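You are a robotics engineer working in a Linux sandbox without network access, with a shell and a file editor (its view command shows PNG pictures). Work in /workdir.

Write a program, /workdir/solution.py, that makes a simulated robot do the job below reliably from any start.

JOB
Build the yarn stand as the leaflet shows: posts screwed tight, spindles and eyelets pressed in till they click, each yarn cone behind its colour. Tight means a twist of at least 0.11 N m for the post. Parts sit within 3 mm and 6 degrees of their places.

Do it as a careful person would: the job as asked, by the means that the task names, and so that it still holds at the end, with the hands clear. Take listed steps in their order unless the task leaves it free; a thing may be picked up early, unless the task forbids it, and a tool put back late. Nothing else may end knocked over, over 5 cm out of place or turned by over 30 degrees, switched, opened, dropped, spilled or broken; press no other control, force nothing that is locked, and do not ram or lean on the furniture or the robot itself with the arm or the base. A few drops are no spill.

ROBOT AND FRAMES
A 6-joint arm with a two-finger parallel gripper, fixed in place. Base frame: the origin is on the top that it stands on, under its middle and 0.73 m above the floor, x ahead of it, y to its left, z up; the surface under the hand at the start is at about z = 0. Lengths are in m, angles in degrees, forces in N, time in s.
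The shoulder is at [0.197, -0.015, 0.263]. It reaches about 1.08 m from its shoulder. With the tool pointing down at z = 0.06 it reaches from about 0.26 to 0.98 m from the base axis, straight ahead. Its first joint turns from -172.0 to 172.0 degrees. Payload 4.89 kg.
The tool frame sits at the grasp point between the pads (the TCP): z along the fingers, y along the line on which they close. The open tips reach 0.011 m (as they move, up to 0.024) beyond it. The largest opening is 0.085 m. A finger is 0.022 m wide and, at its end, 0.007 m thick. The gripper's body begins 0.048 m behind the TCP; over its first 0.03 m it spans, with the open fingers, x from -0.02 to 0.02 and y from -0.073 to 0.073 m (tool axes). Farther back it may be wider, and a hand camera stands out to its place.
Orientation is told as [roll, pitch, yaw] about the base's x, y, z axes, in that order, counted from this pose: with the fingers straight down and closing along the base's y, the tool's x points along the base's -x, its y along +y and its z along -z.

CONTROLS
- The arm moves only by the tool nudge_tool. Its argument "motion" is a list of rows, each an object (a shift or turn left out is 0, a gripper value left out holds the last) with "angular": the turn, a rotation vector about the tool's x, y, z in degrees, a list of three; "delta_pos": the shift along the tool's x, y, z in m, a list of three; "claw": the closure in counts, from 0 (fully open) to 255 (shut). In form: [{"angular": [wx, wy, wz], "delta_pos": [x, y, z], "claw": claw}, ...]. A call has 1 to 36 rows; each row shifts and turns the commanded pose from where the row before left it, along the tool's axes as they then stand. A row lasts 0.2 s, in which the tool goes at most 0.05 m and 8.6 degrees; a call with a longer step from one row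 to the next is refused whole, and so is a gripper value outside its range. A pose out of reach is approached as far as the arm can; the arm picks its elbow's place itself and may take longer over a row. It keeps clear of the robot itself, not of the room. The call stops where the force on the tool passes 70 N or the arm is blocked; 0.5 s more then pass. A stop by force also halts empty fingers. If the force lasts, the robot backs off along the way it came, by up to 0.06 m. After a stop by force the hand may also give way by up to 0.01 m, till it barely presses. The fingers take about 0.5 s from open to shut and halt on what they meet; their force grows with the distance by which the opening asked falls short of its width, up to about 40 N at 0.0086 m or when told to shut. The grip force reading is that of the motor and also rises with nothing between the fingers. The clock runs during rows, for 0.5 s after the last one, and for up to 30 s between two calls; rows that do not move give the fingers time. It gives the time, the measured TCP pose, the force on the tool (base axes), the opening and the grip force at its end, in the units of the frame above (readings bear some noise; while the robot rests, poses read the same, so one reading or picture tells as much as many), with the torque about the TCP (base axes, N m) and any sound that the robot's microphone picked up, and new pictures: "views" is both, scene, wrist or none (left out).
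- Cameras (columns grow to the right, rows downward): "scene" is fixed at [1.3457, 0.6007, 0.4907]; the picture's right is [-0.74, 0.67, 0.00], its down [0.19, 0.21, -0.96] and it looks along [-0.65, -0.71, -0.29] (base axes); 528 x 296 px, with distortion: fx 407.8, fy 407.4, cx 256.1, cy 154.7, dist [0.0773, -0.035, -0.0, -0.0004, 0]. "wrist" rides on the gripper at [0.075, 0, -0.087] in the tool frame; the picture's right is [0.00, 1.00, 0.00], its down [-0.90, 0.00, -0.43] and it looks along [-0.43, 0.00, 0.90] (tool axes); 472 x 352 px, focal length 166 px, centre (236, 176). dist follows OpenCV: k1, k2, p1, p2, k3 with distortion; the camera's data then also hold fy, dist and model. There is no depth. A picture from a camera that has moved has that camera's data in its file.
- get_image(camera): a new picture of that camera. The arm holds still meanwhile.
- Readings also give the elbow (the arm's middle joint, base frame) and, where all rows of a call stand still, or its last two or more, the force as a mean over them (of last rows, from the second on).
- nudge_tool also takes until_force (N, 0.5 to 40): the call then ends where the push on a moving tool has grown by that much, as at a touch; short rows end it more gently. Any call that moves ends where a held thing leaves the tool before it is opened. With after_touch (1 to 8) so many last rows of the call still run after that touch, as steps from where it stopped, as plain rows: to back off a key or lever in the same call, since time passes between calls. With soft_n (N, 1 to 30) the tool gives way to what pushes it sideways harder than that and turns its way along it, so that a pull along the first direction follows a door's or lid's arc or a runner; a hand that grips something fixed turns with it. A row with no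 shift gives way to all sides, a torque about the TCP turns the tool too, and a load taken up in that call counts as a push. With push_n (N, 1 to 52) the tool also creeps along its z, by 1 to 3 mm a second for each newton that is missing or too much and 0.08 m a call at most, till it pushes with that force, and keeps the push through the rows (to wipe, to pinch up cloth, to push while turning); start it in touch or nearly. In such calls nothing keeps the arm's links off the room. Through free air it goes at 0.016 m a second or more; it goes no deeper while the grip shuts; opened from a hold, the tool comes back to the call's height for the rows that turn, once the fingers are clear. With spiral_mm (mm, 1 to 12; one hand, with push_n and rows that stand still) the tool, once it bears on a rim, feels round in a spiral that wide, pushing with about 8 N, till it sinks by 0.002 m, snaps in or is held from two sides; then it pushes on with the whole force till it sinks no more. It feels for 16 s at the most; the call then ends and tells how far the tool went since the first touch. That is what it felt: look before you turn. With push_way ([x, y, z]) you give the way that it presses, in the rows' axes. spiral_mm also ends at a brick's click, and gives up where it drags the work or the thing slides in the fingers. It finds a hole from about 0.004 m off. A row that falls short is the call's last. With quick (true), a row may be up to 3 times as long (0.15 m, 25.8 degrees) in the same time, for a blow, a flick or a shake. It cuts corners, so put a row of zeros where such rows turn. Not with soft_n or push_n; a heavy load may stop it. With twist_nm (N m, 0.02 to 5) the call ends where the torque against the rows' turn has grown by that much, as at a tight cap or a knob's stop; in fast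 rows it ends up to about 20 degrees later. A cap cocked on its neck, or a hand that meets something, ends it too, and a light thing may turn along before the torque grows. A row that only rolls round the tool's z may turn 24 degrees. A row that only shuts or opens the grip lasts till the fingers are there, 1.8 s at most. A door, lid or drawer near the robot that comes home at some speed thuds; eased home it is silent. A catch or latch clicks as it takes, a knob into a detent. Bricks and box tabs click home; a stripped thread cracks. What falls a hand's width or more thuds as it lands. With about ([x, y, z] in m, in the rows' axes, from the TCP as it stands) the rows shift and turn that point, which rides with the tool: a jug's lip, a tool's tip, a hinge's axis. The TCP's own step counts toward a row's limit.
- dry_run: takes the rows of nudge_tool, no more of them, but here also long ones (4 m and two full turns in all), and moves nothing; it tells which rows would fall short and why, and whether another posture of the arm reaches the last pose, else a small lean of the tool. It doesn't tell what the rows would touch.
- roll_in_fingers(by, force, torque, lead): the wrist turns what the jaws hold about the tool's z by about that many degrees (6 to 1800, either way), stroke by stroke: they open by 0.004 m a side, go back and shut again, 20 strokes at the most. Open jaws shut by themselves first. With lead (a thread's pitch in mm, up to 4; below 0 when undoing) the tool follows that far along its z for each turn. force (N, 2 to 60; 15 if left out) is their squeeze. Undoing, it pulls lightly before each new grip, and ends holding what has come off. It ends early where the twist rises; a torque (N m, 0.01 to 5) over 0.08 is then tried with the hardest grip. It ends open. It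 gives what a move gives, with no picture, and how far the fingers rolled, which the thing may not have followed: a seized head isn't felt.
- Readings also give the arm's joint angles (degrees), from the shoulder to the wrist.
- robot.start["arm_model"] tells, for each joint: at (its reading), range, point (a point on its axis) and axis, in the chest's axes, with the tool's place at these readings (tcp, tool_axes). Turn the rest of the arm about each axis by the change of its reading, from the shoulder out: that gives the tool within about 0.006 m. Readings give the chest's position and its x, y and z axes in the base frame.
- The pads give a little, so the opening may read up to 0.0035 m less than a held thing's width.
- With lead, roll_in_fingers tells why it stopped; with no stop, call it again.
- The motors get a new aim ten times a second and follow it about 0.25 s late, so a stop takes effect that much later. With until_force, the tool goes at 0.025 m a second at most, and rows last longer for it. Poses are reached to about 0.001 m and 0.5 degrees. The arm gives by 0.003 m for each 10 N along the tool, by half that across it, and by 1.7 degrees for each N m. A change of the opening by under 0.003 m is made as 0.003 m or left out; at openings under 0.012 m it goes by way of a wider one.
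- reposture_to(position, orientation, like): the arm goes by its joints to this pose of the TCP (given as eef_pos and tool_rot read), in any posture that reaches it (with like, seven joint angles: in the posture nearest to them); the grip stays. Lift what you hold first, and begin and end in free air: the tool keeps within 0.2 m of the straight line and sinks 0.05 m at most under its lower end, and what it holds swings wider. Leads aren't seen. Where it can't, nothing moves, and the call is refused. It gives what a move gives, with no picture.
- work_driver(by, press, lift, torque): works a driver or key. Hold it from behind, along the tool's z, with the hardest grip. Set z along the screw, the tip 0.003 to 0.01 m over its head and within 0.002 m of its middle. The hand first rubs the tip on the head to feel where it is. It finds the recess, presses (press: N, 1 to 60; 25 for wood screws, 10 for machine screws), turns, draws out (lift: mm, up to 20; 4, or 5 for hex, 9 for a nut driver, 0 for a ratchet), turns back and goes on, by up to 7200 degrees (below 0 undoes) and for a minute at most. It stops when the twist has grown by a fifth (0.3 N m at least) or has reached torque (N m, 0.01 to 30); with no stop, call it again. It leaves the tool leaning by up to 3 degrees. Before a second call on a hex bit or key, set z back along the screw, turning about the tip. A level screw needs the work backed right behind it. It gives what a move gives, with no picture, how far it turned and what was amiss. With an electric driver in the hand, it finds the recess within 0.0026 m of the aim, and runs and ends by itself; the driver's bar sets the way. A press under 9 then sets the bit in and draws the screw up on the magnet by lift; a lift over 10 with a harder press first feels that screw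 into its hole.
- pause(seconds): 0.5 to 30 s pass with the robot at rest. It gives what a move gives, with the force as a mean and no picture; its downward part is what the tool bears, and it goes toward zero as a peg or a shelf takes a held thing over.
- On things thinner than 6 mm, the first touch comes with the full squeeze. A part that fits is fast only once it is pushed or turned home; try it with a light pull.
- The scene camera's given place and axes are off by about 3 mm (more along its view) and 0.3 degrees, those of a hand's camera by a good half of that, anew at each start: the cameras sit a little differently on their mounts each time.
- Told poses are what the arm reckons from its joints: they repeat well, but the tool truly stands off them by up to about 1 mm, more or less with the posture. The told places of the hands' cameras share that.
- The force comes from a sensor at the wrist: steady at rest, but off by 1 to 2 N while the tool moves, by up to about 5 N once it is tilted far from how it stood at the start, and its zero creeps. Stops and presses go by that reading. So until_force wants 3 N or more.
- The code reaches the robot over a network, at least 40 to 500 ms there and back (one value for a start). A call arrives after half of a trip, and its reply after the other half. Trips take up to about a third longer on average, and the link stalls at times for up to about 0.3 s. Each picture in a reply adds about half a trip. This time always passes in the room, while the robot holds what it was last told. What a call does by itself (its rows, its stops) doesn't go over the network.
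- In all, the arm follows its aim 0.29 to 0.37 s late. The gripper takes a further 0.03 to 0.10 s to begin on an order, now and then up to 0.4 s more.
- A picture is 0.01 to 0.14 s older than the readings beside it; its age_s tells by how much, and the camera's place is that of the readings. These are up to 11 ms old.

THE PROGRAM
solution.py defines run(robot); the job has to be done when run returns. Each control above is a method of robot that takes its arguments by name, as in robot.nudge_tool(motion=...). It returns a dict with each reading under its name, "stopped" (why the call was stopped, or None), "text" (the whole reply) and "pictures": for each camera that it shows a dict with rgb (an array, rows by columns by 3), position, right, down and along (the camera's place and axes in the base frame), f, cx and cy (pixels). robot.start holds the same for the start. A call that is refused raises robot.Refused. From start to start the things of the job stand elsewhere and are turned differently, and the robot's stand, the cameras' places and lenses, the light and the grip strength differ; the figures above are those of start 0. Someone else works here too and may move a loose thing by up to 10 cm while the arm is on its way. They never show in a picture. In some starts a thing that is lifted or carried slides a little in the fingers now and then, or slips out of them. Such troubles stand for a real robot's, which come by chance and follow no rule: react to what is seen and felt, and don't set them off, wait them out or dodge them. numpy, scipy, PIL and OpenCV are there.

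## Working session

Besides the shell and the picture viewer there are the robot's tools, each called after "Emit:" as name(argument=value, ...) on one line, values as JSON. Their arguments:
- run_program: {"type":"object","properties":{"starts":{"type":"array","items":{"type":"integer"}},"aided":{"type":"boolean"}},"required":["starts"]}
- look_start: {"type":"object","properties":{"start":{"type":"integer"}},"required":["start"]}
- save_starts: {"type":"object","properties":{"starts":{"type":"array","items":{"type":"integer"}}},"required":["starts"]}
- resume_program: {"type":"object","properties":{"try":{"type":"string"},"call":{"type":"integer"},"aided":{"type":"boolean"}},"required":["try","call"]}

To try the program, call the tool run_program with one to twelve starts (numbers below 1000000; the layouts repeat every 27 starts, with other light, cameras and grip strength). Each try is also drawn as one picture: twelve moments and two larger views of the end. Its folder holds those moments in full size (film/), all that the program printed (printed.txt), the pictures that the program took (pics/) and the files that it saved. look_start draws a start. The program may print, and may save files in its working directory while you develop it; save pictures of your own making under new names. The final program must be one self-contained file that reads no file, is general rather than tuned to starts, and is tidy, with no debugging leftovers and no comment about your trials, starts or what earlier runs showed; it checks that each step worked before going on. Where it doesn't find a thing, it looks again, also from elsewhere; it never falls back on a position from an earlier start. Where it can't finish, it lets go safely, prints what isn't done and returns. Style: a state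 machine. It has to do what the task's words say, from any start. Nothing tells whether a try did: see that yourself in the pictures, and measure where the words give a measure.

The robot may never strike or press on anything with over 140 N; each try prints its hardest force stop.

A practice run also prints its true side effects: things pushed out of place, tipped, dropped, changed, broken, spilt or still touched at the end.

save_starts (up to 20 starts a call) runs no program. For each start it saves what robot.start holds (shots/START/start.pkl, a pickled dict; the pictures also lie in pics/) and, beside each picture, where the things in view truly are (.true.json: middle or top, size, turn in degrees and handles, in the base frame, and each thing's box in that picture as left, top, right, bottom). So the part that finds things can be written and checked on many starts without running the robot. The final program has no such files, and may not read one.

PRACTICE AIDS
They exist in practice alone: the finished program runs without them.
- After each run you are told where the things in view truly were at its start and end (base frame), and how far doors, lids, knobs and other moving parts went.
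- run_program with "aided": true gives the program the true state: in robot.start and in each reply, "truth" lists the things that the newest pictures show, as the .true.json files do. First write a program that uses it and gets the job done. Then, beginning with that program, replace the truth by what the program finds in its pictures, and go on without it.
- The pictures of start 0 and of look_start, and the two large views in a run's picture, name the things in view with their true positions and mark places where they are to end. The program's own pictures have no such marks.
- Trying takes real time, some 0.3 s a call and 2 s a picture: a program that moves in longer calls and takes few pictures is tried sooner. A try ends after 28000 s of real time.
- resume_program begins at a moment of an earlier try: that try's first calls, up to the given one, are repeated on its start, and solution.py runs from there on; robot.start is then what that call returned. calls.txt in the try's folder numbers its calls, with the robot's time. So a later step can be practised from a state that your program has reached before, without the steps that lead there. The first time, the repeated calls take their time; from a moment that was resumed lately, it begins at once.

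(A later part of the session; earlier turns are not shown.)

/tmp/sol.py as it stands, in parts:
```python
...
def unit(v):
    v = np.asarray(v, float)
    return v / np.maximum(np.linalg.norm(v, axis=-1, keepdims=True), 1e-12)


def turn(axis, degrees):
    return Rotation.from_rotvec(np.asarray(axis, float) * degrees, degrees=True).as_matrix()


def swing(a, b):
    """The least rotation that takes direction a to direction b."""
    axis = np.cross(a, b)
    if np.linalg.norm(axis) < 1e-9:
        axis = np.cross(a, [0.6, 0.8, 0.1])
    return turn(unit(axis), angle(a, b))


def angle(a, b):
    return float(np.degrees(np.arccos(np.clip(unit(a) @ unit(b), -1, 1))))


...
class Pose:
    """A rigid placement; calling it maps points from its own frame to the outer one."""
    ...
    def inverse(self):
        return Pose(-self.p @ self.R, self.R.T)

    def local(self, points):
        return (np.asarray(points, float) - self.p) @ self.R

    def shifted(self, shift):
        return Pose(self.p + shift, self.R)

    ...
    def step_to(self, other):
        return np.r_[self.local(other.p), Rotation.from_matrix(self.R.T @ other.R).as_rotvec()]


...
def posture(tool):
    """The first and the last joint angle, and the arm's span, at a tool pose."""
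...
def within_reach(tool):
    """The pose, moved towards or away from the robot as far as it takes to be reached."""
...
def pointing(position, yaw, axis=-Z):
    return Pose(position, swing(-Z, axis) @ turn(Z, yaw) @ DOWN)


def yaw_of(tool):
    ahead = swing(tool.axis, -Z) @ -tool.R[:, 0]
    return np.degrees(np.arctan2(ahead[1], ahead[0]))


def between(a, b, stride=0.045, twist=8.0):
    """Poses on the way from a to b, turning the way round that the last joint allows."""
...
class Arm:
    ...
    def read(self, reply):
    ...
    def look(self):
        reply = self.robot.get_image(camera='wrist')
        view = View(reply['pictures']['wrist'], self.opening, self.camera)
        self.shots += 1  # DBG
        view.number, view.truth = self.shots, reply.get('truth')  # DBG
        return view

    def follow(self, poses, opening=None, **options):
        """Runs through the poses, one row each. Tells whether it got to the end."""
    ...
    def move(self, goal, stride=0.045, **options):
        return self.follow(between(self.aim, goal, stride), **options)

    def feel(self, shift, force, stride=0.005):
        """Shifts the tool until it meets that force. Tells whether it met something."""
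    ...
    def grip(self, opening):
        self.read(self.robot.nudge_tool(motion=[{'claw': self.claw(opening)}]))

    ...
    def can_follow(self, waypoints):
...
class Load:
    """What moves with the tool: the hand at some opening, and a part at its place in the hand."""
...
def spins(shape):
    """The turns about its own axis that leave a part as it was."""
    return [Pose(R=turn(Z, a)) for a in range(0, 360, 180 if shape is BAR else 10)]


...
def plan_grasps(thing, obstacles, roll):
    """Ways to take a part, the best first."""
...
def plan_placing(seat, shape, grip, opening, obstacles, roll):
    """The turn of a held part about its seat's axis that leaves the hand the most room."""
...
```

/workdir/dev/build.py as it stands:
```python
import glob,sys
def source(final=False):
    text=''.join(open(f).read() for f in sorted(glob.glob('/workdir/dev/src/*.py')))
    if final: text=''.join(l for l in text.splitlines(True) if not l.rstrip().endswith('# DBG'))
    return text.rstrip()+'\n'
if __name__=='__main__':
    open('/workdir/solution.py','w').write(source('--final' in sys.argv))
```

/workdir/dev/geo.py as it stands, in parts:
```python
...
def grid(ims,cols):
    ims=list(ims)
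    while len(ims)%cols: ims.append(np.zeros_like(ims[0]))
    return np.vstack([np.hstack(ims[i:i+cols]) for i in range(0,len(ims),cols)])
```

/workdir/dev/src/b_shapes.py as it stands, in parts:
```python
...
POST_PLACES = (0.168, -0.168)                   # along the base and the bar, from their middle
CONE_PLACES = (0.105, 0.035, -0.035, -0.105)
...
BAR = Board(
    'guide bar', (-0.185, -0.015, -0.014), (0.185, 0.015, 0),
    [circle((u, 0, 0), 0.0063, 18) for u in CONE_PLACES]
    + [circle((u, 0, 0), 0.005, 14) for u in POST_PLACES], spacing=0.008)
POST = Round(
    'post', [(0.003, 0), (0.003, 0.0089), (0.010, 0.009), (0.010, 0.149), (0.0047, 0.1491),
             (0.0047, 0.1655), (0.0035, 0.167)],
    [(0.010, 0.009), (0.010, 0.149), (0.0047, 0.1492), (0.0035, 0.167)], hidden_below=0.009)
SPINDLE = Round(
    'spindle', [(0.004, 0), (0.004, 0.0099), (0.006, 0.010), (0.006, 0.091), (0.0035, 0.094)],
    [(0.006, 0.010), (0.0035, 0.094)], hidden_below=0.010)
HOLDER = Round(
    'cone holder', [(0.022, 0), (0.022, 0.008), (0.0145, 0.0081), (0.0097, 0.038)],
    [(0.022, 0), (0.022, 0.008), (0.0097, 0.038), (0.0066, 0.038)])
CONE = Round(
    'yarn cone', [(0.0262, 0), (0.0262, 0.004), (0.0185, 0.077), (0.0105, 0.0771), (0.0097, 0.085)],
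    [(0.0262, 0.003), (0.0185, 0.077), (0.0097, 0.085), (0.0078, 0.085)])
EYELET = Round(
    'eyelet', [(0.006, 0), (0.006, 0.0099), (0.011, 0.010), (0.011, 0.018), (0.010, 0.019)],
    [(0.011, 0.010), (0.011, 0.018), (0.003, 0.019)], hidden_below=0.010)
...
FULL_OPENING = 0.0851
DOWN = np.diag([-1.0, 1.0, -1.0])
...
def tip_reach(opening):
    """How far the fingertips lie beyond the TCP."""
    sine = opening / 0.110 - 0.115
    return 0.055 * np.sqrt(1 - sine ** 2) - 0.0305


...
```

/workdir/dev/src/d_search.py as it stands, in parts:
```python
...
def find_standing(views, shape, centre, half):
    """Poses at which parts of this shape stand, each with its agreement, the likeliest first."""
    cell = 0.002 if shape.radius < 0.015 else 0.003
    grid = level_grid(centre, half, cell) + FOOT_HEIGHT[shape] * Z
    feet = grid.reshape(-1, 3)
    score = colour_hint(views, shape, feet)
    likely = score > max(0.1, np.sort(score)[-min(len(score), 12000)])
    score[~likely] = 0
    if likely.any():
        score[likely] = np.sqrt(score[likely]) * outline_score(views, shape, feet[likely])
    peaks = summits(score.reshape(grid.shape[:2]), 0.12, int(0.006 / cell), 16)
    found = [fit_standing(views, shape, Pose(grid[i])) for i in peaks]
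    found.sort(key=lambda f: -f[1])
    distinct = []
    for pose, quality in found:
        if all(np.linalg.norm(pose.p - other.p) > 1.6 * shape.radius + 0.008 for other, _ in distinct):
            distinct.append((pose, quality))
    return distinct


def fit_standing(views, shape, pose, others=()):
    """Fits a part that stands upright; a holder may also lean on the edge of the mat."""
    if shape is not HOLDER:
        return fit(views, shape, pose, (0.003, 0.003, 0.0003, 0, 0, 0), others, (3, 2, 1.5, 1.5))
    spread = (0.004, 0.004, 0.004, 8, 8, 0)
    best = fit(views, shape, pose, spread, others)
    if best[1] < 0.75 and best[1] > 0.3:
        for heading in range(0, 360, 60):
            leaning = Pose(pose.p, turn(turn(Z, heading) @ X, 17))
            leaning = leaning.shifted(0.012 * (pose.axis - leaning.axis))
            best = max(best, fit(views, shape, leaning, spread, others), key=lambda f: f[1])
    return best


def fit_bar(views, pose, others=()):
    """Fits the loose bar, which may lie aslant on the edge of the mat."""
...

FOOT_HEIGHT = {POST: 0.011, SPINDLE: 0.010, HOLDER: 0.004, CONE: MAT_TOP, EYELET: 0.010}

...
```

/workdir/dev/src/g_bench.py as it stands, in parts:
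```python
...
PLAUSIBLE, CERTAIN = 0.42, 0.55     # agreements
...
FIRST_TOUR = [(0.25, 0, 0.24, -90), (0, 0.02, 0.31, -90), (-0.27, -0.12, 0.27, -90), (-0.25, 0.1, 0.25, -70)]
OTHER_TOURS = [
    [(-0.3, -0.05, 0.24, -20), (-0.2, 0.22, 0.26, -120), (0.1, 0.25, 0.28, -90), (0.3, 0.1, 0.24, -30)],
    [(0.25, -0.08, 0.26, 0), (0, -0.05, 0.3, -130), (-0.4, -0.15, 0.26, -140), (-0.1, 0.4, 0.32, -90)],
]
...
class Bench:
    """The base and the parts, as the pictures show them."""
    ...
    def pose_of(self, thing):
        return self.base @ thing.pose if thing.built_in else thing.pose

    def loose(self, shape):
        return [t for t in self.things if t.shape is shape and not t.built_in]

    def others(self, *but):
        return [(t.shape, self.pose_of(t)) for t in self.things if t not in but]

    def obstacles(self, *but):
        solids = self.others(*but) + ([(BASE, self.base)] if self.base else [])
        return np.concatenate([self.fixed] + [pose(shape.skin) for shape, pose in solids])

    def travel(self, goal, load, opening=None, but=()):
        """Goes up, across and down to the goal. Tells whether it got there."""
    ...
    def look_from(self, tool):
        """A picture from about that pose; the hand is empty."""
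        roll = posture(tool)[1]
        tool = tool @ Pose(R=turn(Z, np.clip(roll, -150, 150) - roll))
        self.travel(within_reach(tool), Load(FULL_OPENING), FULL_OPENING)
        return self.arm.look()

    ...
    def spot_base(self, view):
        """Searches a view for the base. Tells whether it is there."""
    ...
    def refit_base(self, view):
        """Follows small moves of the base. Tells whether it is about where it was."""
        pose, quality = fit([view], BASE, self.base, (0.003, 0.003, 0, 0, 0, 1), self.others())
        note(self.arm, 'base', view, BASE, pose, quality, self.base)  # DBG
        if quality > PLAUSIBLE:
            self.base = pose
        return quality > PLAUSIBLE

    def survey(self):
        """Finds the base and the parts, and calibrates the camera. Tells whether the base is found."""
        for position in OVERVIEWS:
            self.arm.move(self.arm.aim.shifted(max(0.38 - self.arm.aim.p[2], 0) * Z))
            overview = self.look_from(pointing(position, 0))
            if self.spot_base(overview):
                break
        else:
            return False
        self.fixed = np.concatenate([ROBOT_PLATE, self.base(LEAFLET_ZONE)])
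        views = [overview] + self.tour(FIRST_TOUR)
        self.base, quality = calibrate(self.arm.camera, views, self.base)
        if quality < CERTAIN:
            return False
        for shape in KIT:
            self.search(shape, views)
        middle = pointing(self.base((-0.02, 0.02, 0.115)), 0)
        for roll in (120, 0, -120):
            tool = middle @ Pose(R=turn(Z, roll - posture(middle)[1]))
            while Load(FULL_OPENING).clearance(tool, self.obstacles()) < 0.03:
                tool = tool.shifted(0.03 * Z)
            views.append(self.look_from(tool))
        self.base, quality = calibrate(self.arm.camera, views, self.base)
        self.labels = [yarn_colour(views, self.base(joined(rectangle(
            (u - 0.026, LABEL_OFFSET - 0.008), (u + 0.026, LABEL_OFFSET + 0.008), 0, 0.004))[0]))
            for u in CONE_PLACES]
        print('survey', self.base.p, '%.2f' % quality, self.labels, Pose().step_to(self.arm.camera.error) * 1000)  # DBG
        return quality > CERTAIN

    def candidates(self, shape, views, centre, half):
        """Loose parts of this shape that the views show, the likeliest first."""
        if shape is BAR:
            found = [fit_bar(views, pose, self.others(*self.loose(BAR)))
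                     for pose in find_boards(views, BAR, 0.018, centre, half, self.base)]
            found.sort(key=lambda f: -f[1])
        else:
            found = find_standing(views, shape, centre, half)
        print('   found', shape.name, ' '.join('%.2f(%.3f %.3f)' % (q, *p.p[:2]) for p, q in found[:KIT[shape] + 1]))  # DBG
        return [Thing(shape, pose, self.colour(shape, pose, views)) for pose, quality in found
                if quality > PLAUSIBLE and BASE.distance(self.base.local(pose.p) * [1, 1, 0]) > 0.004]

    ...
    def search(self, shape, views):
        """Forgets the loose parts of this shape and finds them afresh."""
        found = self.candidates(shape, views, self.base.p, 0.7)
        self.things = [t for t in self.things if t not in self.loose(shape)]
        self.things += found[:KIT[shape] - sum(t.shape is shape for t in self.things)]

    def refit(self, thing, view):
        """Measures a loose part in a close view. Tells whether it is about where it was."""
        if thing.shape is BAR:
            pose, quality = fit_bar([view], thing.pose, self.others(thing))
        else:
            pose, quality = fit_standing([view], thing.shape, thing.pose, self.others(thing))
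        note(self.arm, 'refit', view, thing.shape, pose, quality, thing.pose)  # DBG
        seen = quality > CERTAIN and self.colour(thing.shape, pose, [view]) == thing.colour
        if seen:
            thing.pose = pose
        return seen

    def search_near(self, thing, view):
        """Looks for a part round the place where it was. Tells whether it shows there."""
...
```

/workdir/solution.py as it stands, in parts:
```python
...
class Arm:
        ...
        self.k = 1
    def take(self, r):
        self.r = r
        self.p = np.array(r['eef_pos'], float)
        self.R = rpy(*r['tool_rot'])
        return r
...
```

```bash
cd /workdir && python - <<'EOF'
p='/workdir/dev/src/d_search.py'; s=open(p).read()
i=s.index("def fit_standing"); j=s.index("FOOT_HEIGHT = ")
s=s[:i]+'''def fit_resting(views, shape, pose, others=()):
    """Fits a loose part. The bar and the holders may lie aslant on the edge of the mat."""
    if shape not in ASLANT:
        return fit(views, shape, pose, (0.003, 0.003, 0.0003, 0, 0, 0), others, (4, 3, 2, 1.5))
    spread, pivot, starts = ASLANT[shape]
    best = fit(views, shape, pose, spread, others, pivot=pivot)
    for start in starts:
        if 0.25 < best[1] < 0.75:
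            best = max(best, fit(views, shape, pose, spread, others, pivot=pivot, start=start),
                       key=lambda f: f[1])
    if angle(best[0].axis, Z) < 10:
        level = Pose(best[0].p, swing(best[0].axis, Z) @ best[0].R)
        level = fit(views, shape, level, spread[:3] + (0, 0, spread[5]), others, (2, 1.5, 1.5))
        if level[1] > best[1] - 0.04:
            return level
    return best


# For each such shape: the spread of its fit, the pivot, and other steps to start from.
ASLANT = {
    BAR: ((0.01, 0.004, 0.004, 8, 2, 2), -0.007,
          [(0, 0, 0, 18, 0, 0), (0, 0, 0, -18, 0, 0), (0.012, 0, 0, 0, 0, 0), (-0.012, 0, 0, 0, 0, 0)]),
    HOLDER: ((0.004, 0.004, 0.004, 8, 8, 0), 0.012,
             [(0, 0, 0, *turn(Z, heading) @ (17 * X)) for heading in range(0, 360, 60)]),
}
'''+s[j:]
s=s.replace("fit_standing(views, shape, Pose(grid[i]))","fit_resting(views, shape, Pose(grid[i]))")
s=s.replace("int(0.006 / cell), 16)","int(max(0.006, 0.6 * shape.radius) / cell), 20)")
open(p,'w').write(s)
p='/workdir/dev/src/g_bench.py'; s=open(p).read()
s=s.replace("fit_bar(views, pose, self.others(*self.loose(BAR)))","fit_resting(views, BAR, pose, self.others(*self.loose(BAR)))")
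s=s.replace("""        if thing.shape is BAR:
            pose, quality = fit_bar([view], thing.pose, self.others(thing))
        else:
            pose, quality = fit_standing([view], thing.shape, thing.pose, self.others(thing))
""","""        pose, quality = fit_resting([view], thing.shape, thing.pose, self.others(thing))
""")
open(p,'w').write(s)
EOF
cat > dev/src/h_job.py <<'EOF'


# ---------------------------------------------------------------- the job

ATTEMPTS = 5                # for each step
TIGHT = 0.16                # N m; safely over the 0.11 that a post needs
HARDEST_PRESS = 52
# Where to try for a hole, from its measured middle.
PROBES = [np.zeros(3)] * 2 + [turn(Z, a) @ (r * X) for r, start in ((0.0011, 0), (0.0022, 30))
                              for a in start + np.array([0, 180, 60, 240, 120, 300])]


class State(Enum):
    SURVEY = auto()
    NEXT_STEP = auto()
    FIND = auto()
    GRASP = auto()
    CARRY = auto()
    INSERT = auto()
    SCREW = auto()
    PRESS = auto()
    LOWER = auto()
    CHECK = auto()
    RETRY = auto()
    FINISH = auto()
    DONE = auto()


class Trouble(Exception):
    """A step went wrong, and has to be begun again."""


@dataclass(eq=False)
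class Step:
    shape: object
    place: float                # along the base
    colour: str = ''
    attempts: int = 0

    def __str__(self):
        where = f'{self.place * 1000:+.0f} mm from the middle of the base'
        return f'{self.colour} {self.shape.name} at {where}'.strip()

    @property
    def seat(self):
        return Pose((self.place, 0, HANDLING[self.shape].seat))


class Job:
    def __init__(self, robot):
        self.arm = Arm(robot)
        self.bench = Bench(self.arm)
        self.steps = None           # what is left to do
        self.thing = None           # the part that the first of them is about
        self.grasp = None           # how it is taken
        self.grip = None            # its pose in the tool's frame while it is held
        self.held_opening = 0
        self.spin = Pose()          # its turn about its own axis at its seat
        self.trouble = ''

    def run(self):
        state = State.SURVEY
        while state is not State.DONE:
            print(f'{self.arm.time:6.1f} {state.name}', self.step if state is State.FIND else '')  # DBG
            try:
                state = getattr(self, state.name.lower())()
            except Trouble as trouble:
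                print('   TROUBLE', trouble)  # DBG
                self.trouble = str(trouble)
                state = State.RETRY
            save_notes(self)  # DBG

    @property
    def step(self):
        return self.steps[0]

    @property
    def how(self):
        return HANDLING[self.step.shape]

    # -------------------------------------------------- finding and taking a part

    def survey(self):
        if not any(self.bench.survey() and len(set(self.bench.labels)) == 4 for _ in range(3)):
            self.trouble = 'the base and its colour labels were not found'
            return State.FINISH
        self.steps = [Step(POST, u) for u in POST_PLACES]
        self.steps += [Step(shape, u) for shape in (SPINDLE, HOLDER) for u in CONE_PLACES]
        self.steps += [Step(CONE, u, colour) for u, colour in zip(CONE_PLACES, self.bench.labels)]
        self.steps += [Step(BAR, 0)] + [Step(EYELET, u) for u in CONE_PLACES]
        self.steps = debug_steps(self.steps)  # DBG
        return State.NEXT_STEP

    def next_step(self):
        return State.FIND if self.steps else State.FINISH

    def find(self):
        """Picks a part for this step and measures it from close above."""
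        bench, shape = self.bench, self.step.shape
        for tour in [None, FIRST_TOUR] + OTHER_TOURS:
            if tour:
                bench.search(shape, bench.tour(tour))
            fitting = [t for t in bench.loose(shape) if t.colour == self.step.colour]
            for thing in sorted(fitting, key=lambda t: np.linalg.norm(t.pose.p - bench.base.p)):
                if self.close_in(thing):
                    self.thing = thing
                    return State.GRASP
                bench.things.remove(thing)
        self.step.attempts = ATTEMPTS
        raise Trouble(f'no {self.step.colour or "loose"} {shape.name} was found')

    def choose_grasp(self, thing):
        grasps = plan_grasps(thing, self.bench.obstacles(thing), self.arm.roll)
        for grasp in grasps[:12]:
            if self.arm.can_follow([grasp.pose.shifted(0.04 * grasp.part.axis), grasp.pose]):
                print('   grasp value %.4f tilt %.0f op %.3f roll %.0f span %.3f' % (grasp.value, angle(grasp.pose.axis, -Z), grasp.opening, *posture(grasp.pose)[1:]))  # DBG
                return grasp
        raise Trouble(f'the {thing.shape.name} is out of reach')

    def hover(self, thing, gap):
        """The pose on the way into the grasp with the fingertips that far over the part."""
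        top = thing.shape.skin[:, 2].max()
        return self.grasp.pose.shifted((top - self.how.tips + gap) * self.grasp.part.axis)

    def close_in(self, thing):
        """Brings the open hand over a part, following it if it has moved. Tells whether it is there."""
        arm, bench = self.arm, self.bench
        gap = 0.2 if thing.shape is BAR else 0.025
        for _ in range(6):
            self.grasp = self.choose_grasp(thing)
            goal = within_reach(self.hover(thing, gap))
            if not bench.travel(goal, Load(self.grasp.opening), self.grasp.opening):
                raise Trouble('the arm was stopped on its way')
            view, before = arm.look(), thing.pose
            if not bench.refit(thing, view):
                if not bench.search_near(thing, view):
                    view = bench.look_from(pointing(thing.pose.p + 0.2 * Z, yaw_of(goal)))
                    if not bench.search_near(thing, view):
                        return False
            elif gap < 0.1 and np.linalg.norm(thing.pose.p - before.p) < 0.006 \
                    and angle(thing.pose.axis, before.axis) < 8:
                self.follow_part(thing)
                return True
            else:
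                gap = 0.025
        return False

    def follow_part(self, thing):
        """Keeps the grasp as it is, at the part's newly measured pose."""
        old = self.grasp.part
        self.grasp.part = min((thing.pose @ spin for spin in spins(thing.shape)),
                              key=lambda pose: angle(pose.R[:, 0], old.R[:, 0]))
        thing.pose = self.grasp.part

    def grasp_state(self):
        arm, bench, thing, how = self.arm, self.bench, self.thing, self.how
        arm.move(self.hover(thing, 0.008))
        if arm.feel(self.grasp.pose.p - arm.aim.p, 7):
            if np.linalg.norm(arm.pose.p - self.grasp.pose.p) > (0.006 if how.shallow else 0.003):
                bench.fixed = np.concatenate([bench.fixed, arm.pose(fingertips(arm.opening))])
                raise Trouble('the fingers met something on their way down')
            arm.move(arm.aim.shifted(0.001 * self.grasp.part.axis))
        for _ in range(2):
            if not bench.refit(thing, arm.look()):
                raise Trouble(f'the {thing.shape.name} is no longer between the fingers')
            self.follow_part(thing)
            miss = self.grasp.part.local(arm.pose.p) - self.grasp.tool.p
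            print('   grasp miss', miss * 1000)  # DBG
            if np.hypot(*miss[:2]) < 0.0012:
                break
            arm.move(arm.aim.shifted(-self.grasp.part.R @ (miss * [1, 1, 0])))
        arm.grip(how.squeeze)
        arm.rest()
        print('   gripped %.4f %.1f' % (arm.opening, arm.squeeze), arm.force, arm.torque)  # DBG
        if abs(arm.opening - how.width) > 0.0042:
            raise Trouble(f'the fingers did not close on the {thing.shape.name}')
        self.grip, self.held_opening = centred(arm.pose.inverse() @ thing.pose, how.tips), arm.opening
        arm.move(arm.aim.shifted(0.025 * unit(self.grasp.part.axis + Z)), stride=0.009)
        self.require_hold()
        return State.CARRY

    # -------------------------------------------------- bringing it to its place

    def require_hold(self):
        if self.arm.opening < self.held_opening - 0.0035:
            self.grip = None
            raise Trouble(f'the {self.thing.shape.name} slipped out of the fingers')

    def look_while_holding(self):
        """Measures the part in the fingers and the place that it goes to, in one picture."""
        self.require_hold()
        view, thing = self.arm.look(), self.thing
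        pose, quality = fit_in_hand(view, thing.shape, self.grip, self.how.tips)
        note(self.arm, 'hand', view, thing.shape, pose, quality, view.tool @ self.grip)  # DBG
        if quality > 0.3:
            self.grip = view.tool.inverse() @ pose
        thing.pose = view.tool @ self.grip
        if not (self.bench.refit_base(view) or self.bench.spot_base(view)):
            raise Trouble('the base is no longer where it was')
        if thing.shape is EYELET:
            self.bench.refit_built_in(next(t for t in self.bench.things if t.shape is BAR), view)

    def seat(self):
        """Where the part of this step belongs."""
        if self.step.shape is EYELET:
            bar = self.bench.pose_of(next(t for t in self.bench.things if t.shape is BAR))
            holes = [bar((u, 0, -0.010)) for u in CONE_PLACES]
            seat = self.bench.base @ self.step.seat
            return Pose(min(holes, key=lambda hole: np.linalg.norm(hole - seat.p)), seat.R)
        return self.bench.base @ self.step.seat

    def tool_for(self, height, offset=0):
        """The tool's pose with the held part that high over its seat."""
        return (self.seat() @ self.spin @ self.grip.inverse()).shifted(height * Z + offset)

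    def height(self):
        """How high the held part is over its seat."""
        return self.arm.pose(self.grip.p)[2] - self.seat().p[2]

    def carry(self):
        arm, bench, thing = self.arm, self.bench, self.thing
        for _ in range(4):
            beside = [t for t in bench.things if t.built_in and t.shape is not BAR
                      and abs(t.pose.p[0] - self.step.place) < 0.01]
            self.spin = plan_placing(self.seat(), thing.shape, self.grip, self.grasp.opening,
                                     bench.obstacles(thing, *beside), arm.roll)
            goal = self.tool_for(max(self.how.entry + 0.03, 0.1))
            arrived = bench.travel(within_reach(goal), Load(arm.opening, thing.shape, self.grip), but=[thing])
            planned = self.tool_for(0)
            self.look_while_holding()
            if arrived and np.linalg.norm(self.tool_for(0).p - planned.p) < 0.006:
                return State.INSERT
        raise Trouble(f'the {thing.shape.name} could not be brought to its place')

    def line_up(self, offset):
        """Comes down to just over the rim, steering the part's foot by the measured pose."""
        arm, entry = self.arm, self.how.entry
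        trim = np.zeros(3)
        for gap in (0.008, 0.0055, 0.0035):
            arm.move(self.tool_for(entry + gap, offset + trim), stride=0.01)
            miss = (self.seat().p + offset - arm.pose(self.grip.p)) * [1, 1, 0]
            print('   line up', miss[:2] * 1000, end='')  # DBG
            trim += np.clip(0.8 * miss, -0.001, 0.001)
        print()  # DBG

    def insert(self):
        """Sets the part into its hole or onto its pin, trying round about if it lands on the rim."""
        arm, how = self.arm, self.how
        for offset in PROBES:
            for _ in range(3):
                arm.move(self.tool_for(how.entry + 0.012), stride=0.02)
                before = self.tool_for(0)
                self.look_while_holding()
                if np.linalg.norm(self.tool_for(0).p - before.p) < 0.003:
                    break
            self.line_up(offset)
            for force in (4, 7):
                if self.height() > how.inside:
                    arm.feel(-(self.height() - how.inside + 0.007) * Z, force, stride=0.0015)
                    self.require_hold()
                    print('   probe', offset[:2] * 1000, 'height %.1f' % (self.height() * 1000), 'miss', (self.seat().p - arm.pose(self.grip.p))[:2] * 1000, arm.force)  # DBG
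            if self.height() < how.inside:
                return {POST: State.SCREW, SPINDLE: State.PRESS, EYELET: State.PRESS}.get(
                    self.step.shape, State.LOWER)
            arm.move(arm.aim.shifted(0.006 * Z), stride=0.003)
        raise Trouble(f'the {self.thing.shape.name} does not go in')

    # -------------------------------------------------- fastening it

    def turn_post(self, degrees, rate, **options):
        """Turns the held post clockwise about its own axis, by rate degrees a row."""
        arm, count = self.arm, int(degrees / rate) + 1
        axis = Pose(arm.aim(self.grip.p) if rate < 8.6 else arm.aim.p)
        about = -Z if rate < 8.6 else arm.aim.axis
        poses = [axis @ Pose(R=turn(about, degrees * i / count)) @ axis.inverse() @ arm.aim
                 for i in range(1, count + 1)]
        before = arm.roll
        if arm.follow(poses, **options) and 'push_n' in options:
            arm.aim = arm.aim.shifted((arm.pose.p[2] - arm.aim.p[2] - GIVE * options['push_n']) * Z)
        print('   turned %.0f' % (arm.roll - before), 'z %.1f' % (self.height() * 1000), arm.force, arm.torque, (arm.stopped or '')[:40])  # DBG
        return arm.roll - before

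    def regrip_post(self, foot):
        """Opens, turns the hand back as far as it goes, and takes the post again."""
        arm, how = self.arm, self.how
        arm.grip(how.width + 0.012)
        self.grip = Pose((0, 0, how.tips + tip_reach(how.width)), DOWN)
        centre = pointing(foot + self.grip.p[2] * Z, yaw_of(arm.aim))
        poses = between(arm.aim, centre)
        back = ROLL_LIMIT - 3 + posture(centre)[1]
        count = int(back / 23) + 1
        poses += [centre @ Pose(R=turn(Z, -back * i / count)) for i in range(1, count + 1)]
        arm.follow(poses)
        arm.grip(how.squeeze)
        arm.rest()
        self.require_hold()

    def screw(self):
        """Turns the post in, fast at first and slowly towards the end, till it resists enough."""
        arm, seat = self.arm, self.seat()
        foot = arm.pose(self.grip.p)
        foot[2] = seat.p[2] + 0.0037
        turned = 0
        while turned < 2400:
            if ROLL_LIMIT - arm.roll < 60:
                self.regrip_post(foot - min(turned / 360 * 0.001, 0.0037) * Z)
            room = ROLL_LIMIT - 3 - arm.roll
            rate = 8 if turned == 0 else 22 if turned + 100 < 1200 else 6
            turned += self.turn_post(min(room, 35 * rate, 1200 - turned if rate == 22 else room), rate,
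                                     push_n=4, twist_nm=0.1 if rate < 7 else 0.14)
            self.require_hold()
            if arm.stopped and self.tighten(foot - min(turned / 360 * 0.001, 0.0037) * Z):
                print('   total turn %.0f' % turned)  # DBG
                debug_overtighten(self)  # DBG
                return State.CHECK
        raise Trouble('the post does not get tight')

    def tighten(self, foot):
        """Turns on in small steps, reading the twist at rest. Tells whether the post is tight."""
        arm, twists = self.arm, []
        if ROLL_LIMIT - arm.roll < 45:
            self.regrip_post(foot)
        for _ in range(20):
            self.turn_post(2, 2.5)
            twists.append(arm.torque[2])
            if len(twists) >= 3 and (np.median(twists[-3:]) > TIGHT or min(twists[-2:]) > 1.3 * TIGHT):
                return True
            if len(twists) >= 6 and max(twists[-3:]) < 0.06:
                break
        return False

    def push_home(self):
        """Pushes down harder and harder till something clicks, then eases off. Tells whether it did."""
        arm = self.arm
        start, rest = arm.aim, arm.force[2]
        for depth in np.arange(0.004, 0.028, 0.0025):
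            if arm.sounds or arm.force[2] - rest > HARDEST_PRESS - 6:
                break
            arm.move(start.shifted(-depth * Z), stride=0.002)
            print('   press %.1f' % (depth * 1000), 'z %.1f' % ((arm.pose.p[2] - start.p[2]) * 1000), arm.force, arm.sounds)  # DBG
        arm.move(arm.aim.shifted(max(arm.force[2] - rest - 2, 0) * GIVE * Z), stride=0.004)
        return bool(arm.sounds)

    def press(self):
        """Presses the part in till it clicks: first as it is held, then with the shut fingertips."""
        arm, thing = self.arm, self.thing
        if self.push_home():
            return State.CHECK
        self.let_go()
        top = self.seat()((0, 0, thing.shape.height))
        arm.grip(0)
        arm.move(Pose(top + 0.015 * Z - tip_reach(0) * arm.aim.axis, arm.aim.R))
        arm.feel(-0.02 * Z, 5, stride=0.002)
        clicked = self.push_home()
        arm.move(arm.aim.shifted(0.03 * Z))
        if not clicked:
            self.step.attempts = ATTEMPTS
            raise Trouble(f'the {thing.shape.name} did not click')
        return State.CHECK

    def lower(self):
        """Slides the part down its spindle or tenons till it sits."""
        arm = self.arm
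        for force in (6, 9, 12, 12):
            if self.height() > 0.012:
                arm.feel(-(self.height() - 0.004) * Z, force)
            if self.height() <= 0.012:
                arm.feel(-(self.height() + 0.003) * Z, force, stride=0.002)
            self.require_hold()
            print('   lowered', 'height %.1f' % (self.height() * 1000), arm.force, arm.torque)  # DBG
            if self.height() < 0.002:
                break
        return State.CHECK

    # -------------------------------------------------- checking, and what to do about trouble

    def let_go(self):
        """Opens the fingers and draws them up, clear of the part."""
        arm, thing = self.arm, self.thing
        thing.pose, self.grip = arm.pose @ self.grip, None
        arm.grip(self.grasp.opening)
        arm.move(arm.aim.shifted((thing.shape.skin[:, 2].max() - self.how.tips + 0.025) * Z), stride=0.015)

    def check(self):
        """Lets go, and sees whether the part sits where it belongs."""
        bench, thing = self.bench, self.thing
        if self.grip is not None:
            self.let_go()
        view = self.arm.look()
        bench.refit_base(view)
        seat = self.seat() @ self.spin
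        pose, quality = fit([view], thing.shape, seat, (0.001, 0.001, 0.003, 1, 1, 0.3), bench.others(thing))
        note(self.arm, 'check', view, thing.shape, pose, quality, seat)  # DBG
        if quality < 0.3 or np.linalg.norm(pose.p - seat.p) > 0.004:
            print('   CHECK FAILED')  # DBG
        thing.pose, thing.built_in = bench.base.inverse() @ seat, True
        self.steps.pop(0)
        self.arm.sounds.clear()
        return State.NEXT_STEP

    def put_back(self):
        """Sets the held part down where it was taken from."""
        arm, thing = self.arm, self.thing
        tool = self.grasp.part @ self.grip.inverse()
        arm.move(arm.aim.shifted(max(self.how.entry + 0.012 - self.height(), 0) * Z), stride=0.01)
        self.bench.travel(tool.shifted(0.025 * Z), Load(arm.opening, thing.shape, self.grip), but=[thing])
        arm.feel(-0.028 * Z, 5, stride=0.002)
        self.let_go()

    def retry(self):
        arm = self.arm
        if self.grip is not None:
            self.put_back()
        else:
            arm.grip(self.grasp.opening if self.grasp else FULL_OPENING)
            arm.move(within_reach(arm.aim.shifted(0.07 * Z)), stride=0.02)
        arm.sounds.clear()
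        self.step.attempts += 1
        return State.FIND if self.step.attempts < ATTEMPTS else State.FINISH

    def finish(self):
        """Moves the hand clear and tells how far the job got."""
        arm = self.arm
        arm.move(within_reach(arm.aim.shifted(max(0.34 - arm.aim.p[2], 0) * Z)))
        if self.steps == []:
            print('The yarn stand is built.')
        else:
            print(f'Stopped, because {self.trouble}. Not done:')
            for step in self.steps or ['everything']:
                print(f'  {step}')
        return State.DONE


def run(robot):
    Job(robot).run()
EOF
python - <<'EOF'
p='/workdir/dev/src/h_job.py'; s=open(p).read()
s=s.replace("    GRASP = auto()","    TAKE = auto()").replace("State.GRASP","State.TAKE").replace("def grasp_state","def take")
open(p,'w').write(s)
p='/workdir/dev/src/g_bench.py'; s=open(p).read()
s=s.replace('''    def survey(self):''','''    def refit_built_in(self, thing, view):
        """Measures how a part that is built in sits within its play."""
        pose, quality = fit([view], thing.shape, self.pose_of(thing), (0.001, 0.001, 0.0003, 0.2, 0.1, 0.3),
                            self.others(thing))
        note(self.arm, 'built in', view, thing.shape, pose, quality, self.pose_of(thing))  # DBG
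        if quality > PLAUSIBLE:
            thing.pose = self.base.inverse() @ pose

    def survey(self):''')
open(p,'w').write(s)
p='/workdir/dev/src/b_shapes.py'; s=open(p).read()
s=s.rstrip()+'''


def fingertips(opening):
    return np.array([(x, side * (opening / 2 + 0.004), tip_reach(opening))
                     for x in (-0.008, 0.008) for side in (-1, 1)])


def centred(grip, height):
    """A part's pose in the tool's frame, after the fingers have closed on it at that height."""
    hinge = grip @ Pose(height * Z)
    across = Y * np.sign(hinge.R[1, 1])
    axis = unit(hinge.axis * [1, 0, 1])
    hinge = Pose(hinge.p * [1, 0, 1], np.array([np.cross(across, axis), across, axis]).T)
    return hinge @ Pose(-height * Z)


'''
open(p,'w').write(s)
p='/workdir/dev/src/d_search.py'; s=open(p).read()
s=s.replace('''# For each such shape: the spread''','''def fit_in_hand(view, shape, grip, tips):
    """Fits a held part: as it was held, or as having slid or swung in the fingers."""
    prior, pivot, yaw = view.tool @ grip, tips + 0.008, 0.4 * (shape is BAR)
    kept = fit([view], shape, prior, (0.0006, 0.0003, 0.0008, 0.15, 0.5, yaw), (), (3, 2, 1.5, 1.5), pivot)
    starts = [(x, 0, z, 0, pitch, 0) for x, z, pitch in (
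        (0, 0, 0), (0, -0.006, 0), (0, 0.004, 0), (0.004, 0, 0), (-0.004, 0, 0), (0, 0, 6), (0, 0, -6))]
    slid = max((fit([view], shape, prior, (0.004, 0.0004, 0.006, 0.2, 6, yaw), (), (6, 4, 3, 2, 1.5, 1.5),
                    pivot, start) for start in starts), key=lambda f: f[1])
    print('   in hand kept %.2f slid %.2f' % (kept[1], slid[1]), prior.step_to(slid[0]) * [1000, 1000, 1000, 57.3, 57.3, 57.3])  # DBG
    return slid if slid[1] > kept[1] + 0.08 else kept


# For each such shape: the spread''')
open(p,'w').write(s)
EOF
cat > dev/src/z_debug.py <<'EOF'
# DBG
# DBG
np.set_printoptions(precision=2, suppress=True, linewidth=200)  # DBG
NOTES = []  # DBG
def note(arm, label, view, shape, pose, quality, prior=None):  # DBG
    if pose is None: return print('  ', label, 'nothing')  # DBG
    d = (prior or pose).step_to(pose) * [1000, 1000, 1000, 57.3, 57.3, 57.3]  # DBG
    true = [np.array(t['centre']) for t in view.truth or [] if t['name'] == shape.name]  # DBG
    mid = pose(Z * shape.height / 2 * (1 if isinstance(shape, Round) else -1))  # DBG
    err = min(((mid - t) * 1000 for t in true), key=np.linalg.norm, default='')  # DBG
    print(f'   #{view.number} {label} {shape.name} q {quality:.2f}', d, 'err' * len(true[:1]), err)  # DBG
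    NOTES.append((view.number, label, shape.name, pose.p, pose.R, quality, view.opening, Pose().step_to(arm.camera.error), (prior or pose).p, (prior or pose).R, view.truth))  # DBG
def save_notes(job):  # DBG
    pickle.dump({'notes': NOTES, 'gains': job.arm.camera.gains}, open('notes.pkl', 'wb'))  # DBG
def debug_steps(steps):  # DBG
    return [steps[i] for i in (0, 1, 2, 6, 11, 14, 15, 16)]  # DBG
def debug_overtighten(job):  # DBG
    pass  # DBG
EOF
python dev/build.py && python -m pyflakes solution.py 2>/dev/null; python -c "import solution"
```

```text
(no output)
```

```bash
cd /workdir && python - <<'EOF'
p='/workdir/dev/src/h_job.py'; s=open(p).read()
s=s.replace("        self.arm.sounds.clear()\n","").replace("        arm.sounds.clear()\n","")
s=s.replace("""        arm, how = self.arm, self.how
        for offset in PROBES:""","""        arm, how = self.arm, self.how
        arm.sounds.clear()
        for offset in PROBES:""")
open(p,'w').write(s)
EOF
sed -i 's/(0, 1, 2, 6, 11, 14, 15, 16)/(0, 1, 2, 6, 10, 14, 15, 16)/' dev/src/z_debug.py; python dev/build.py
```

```text
(no output)
```

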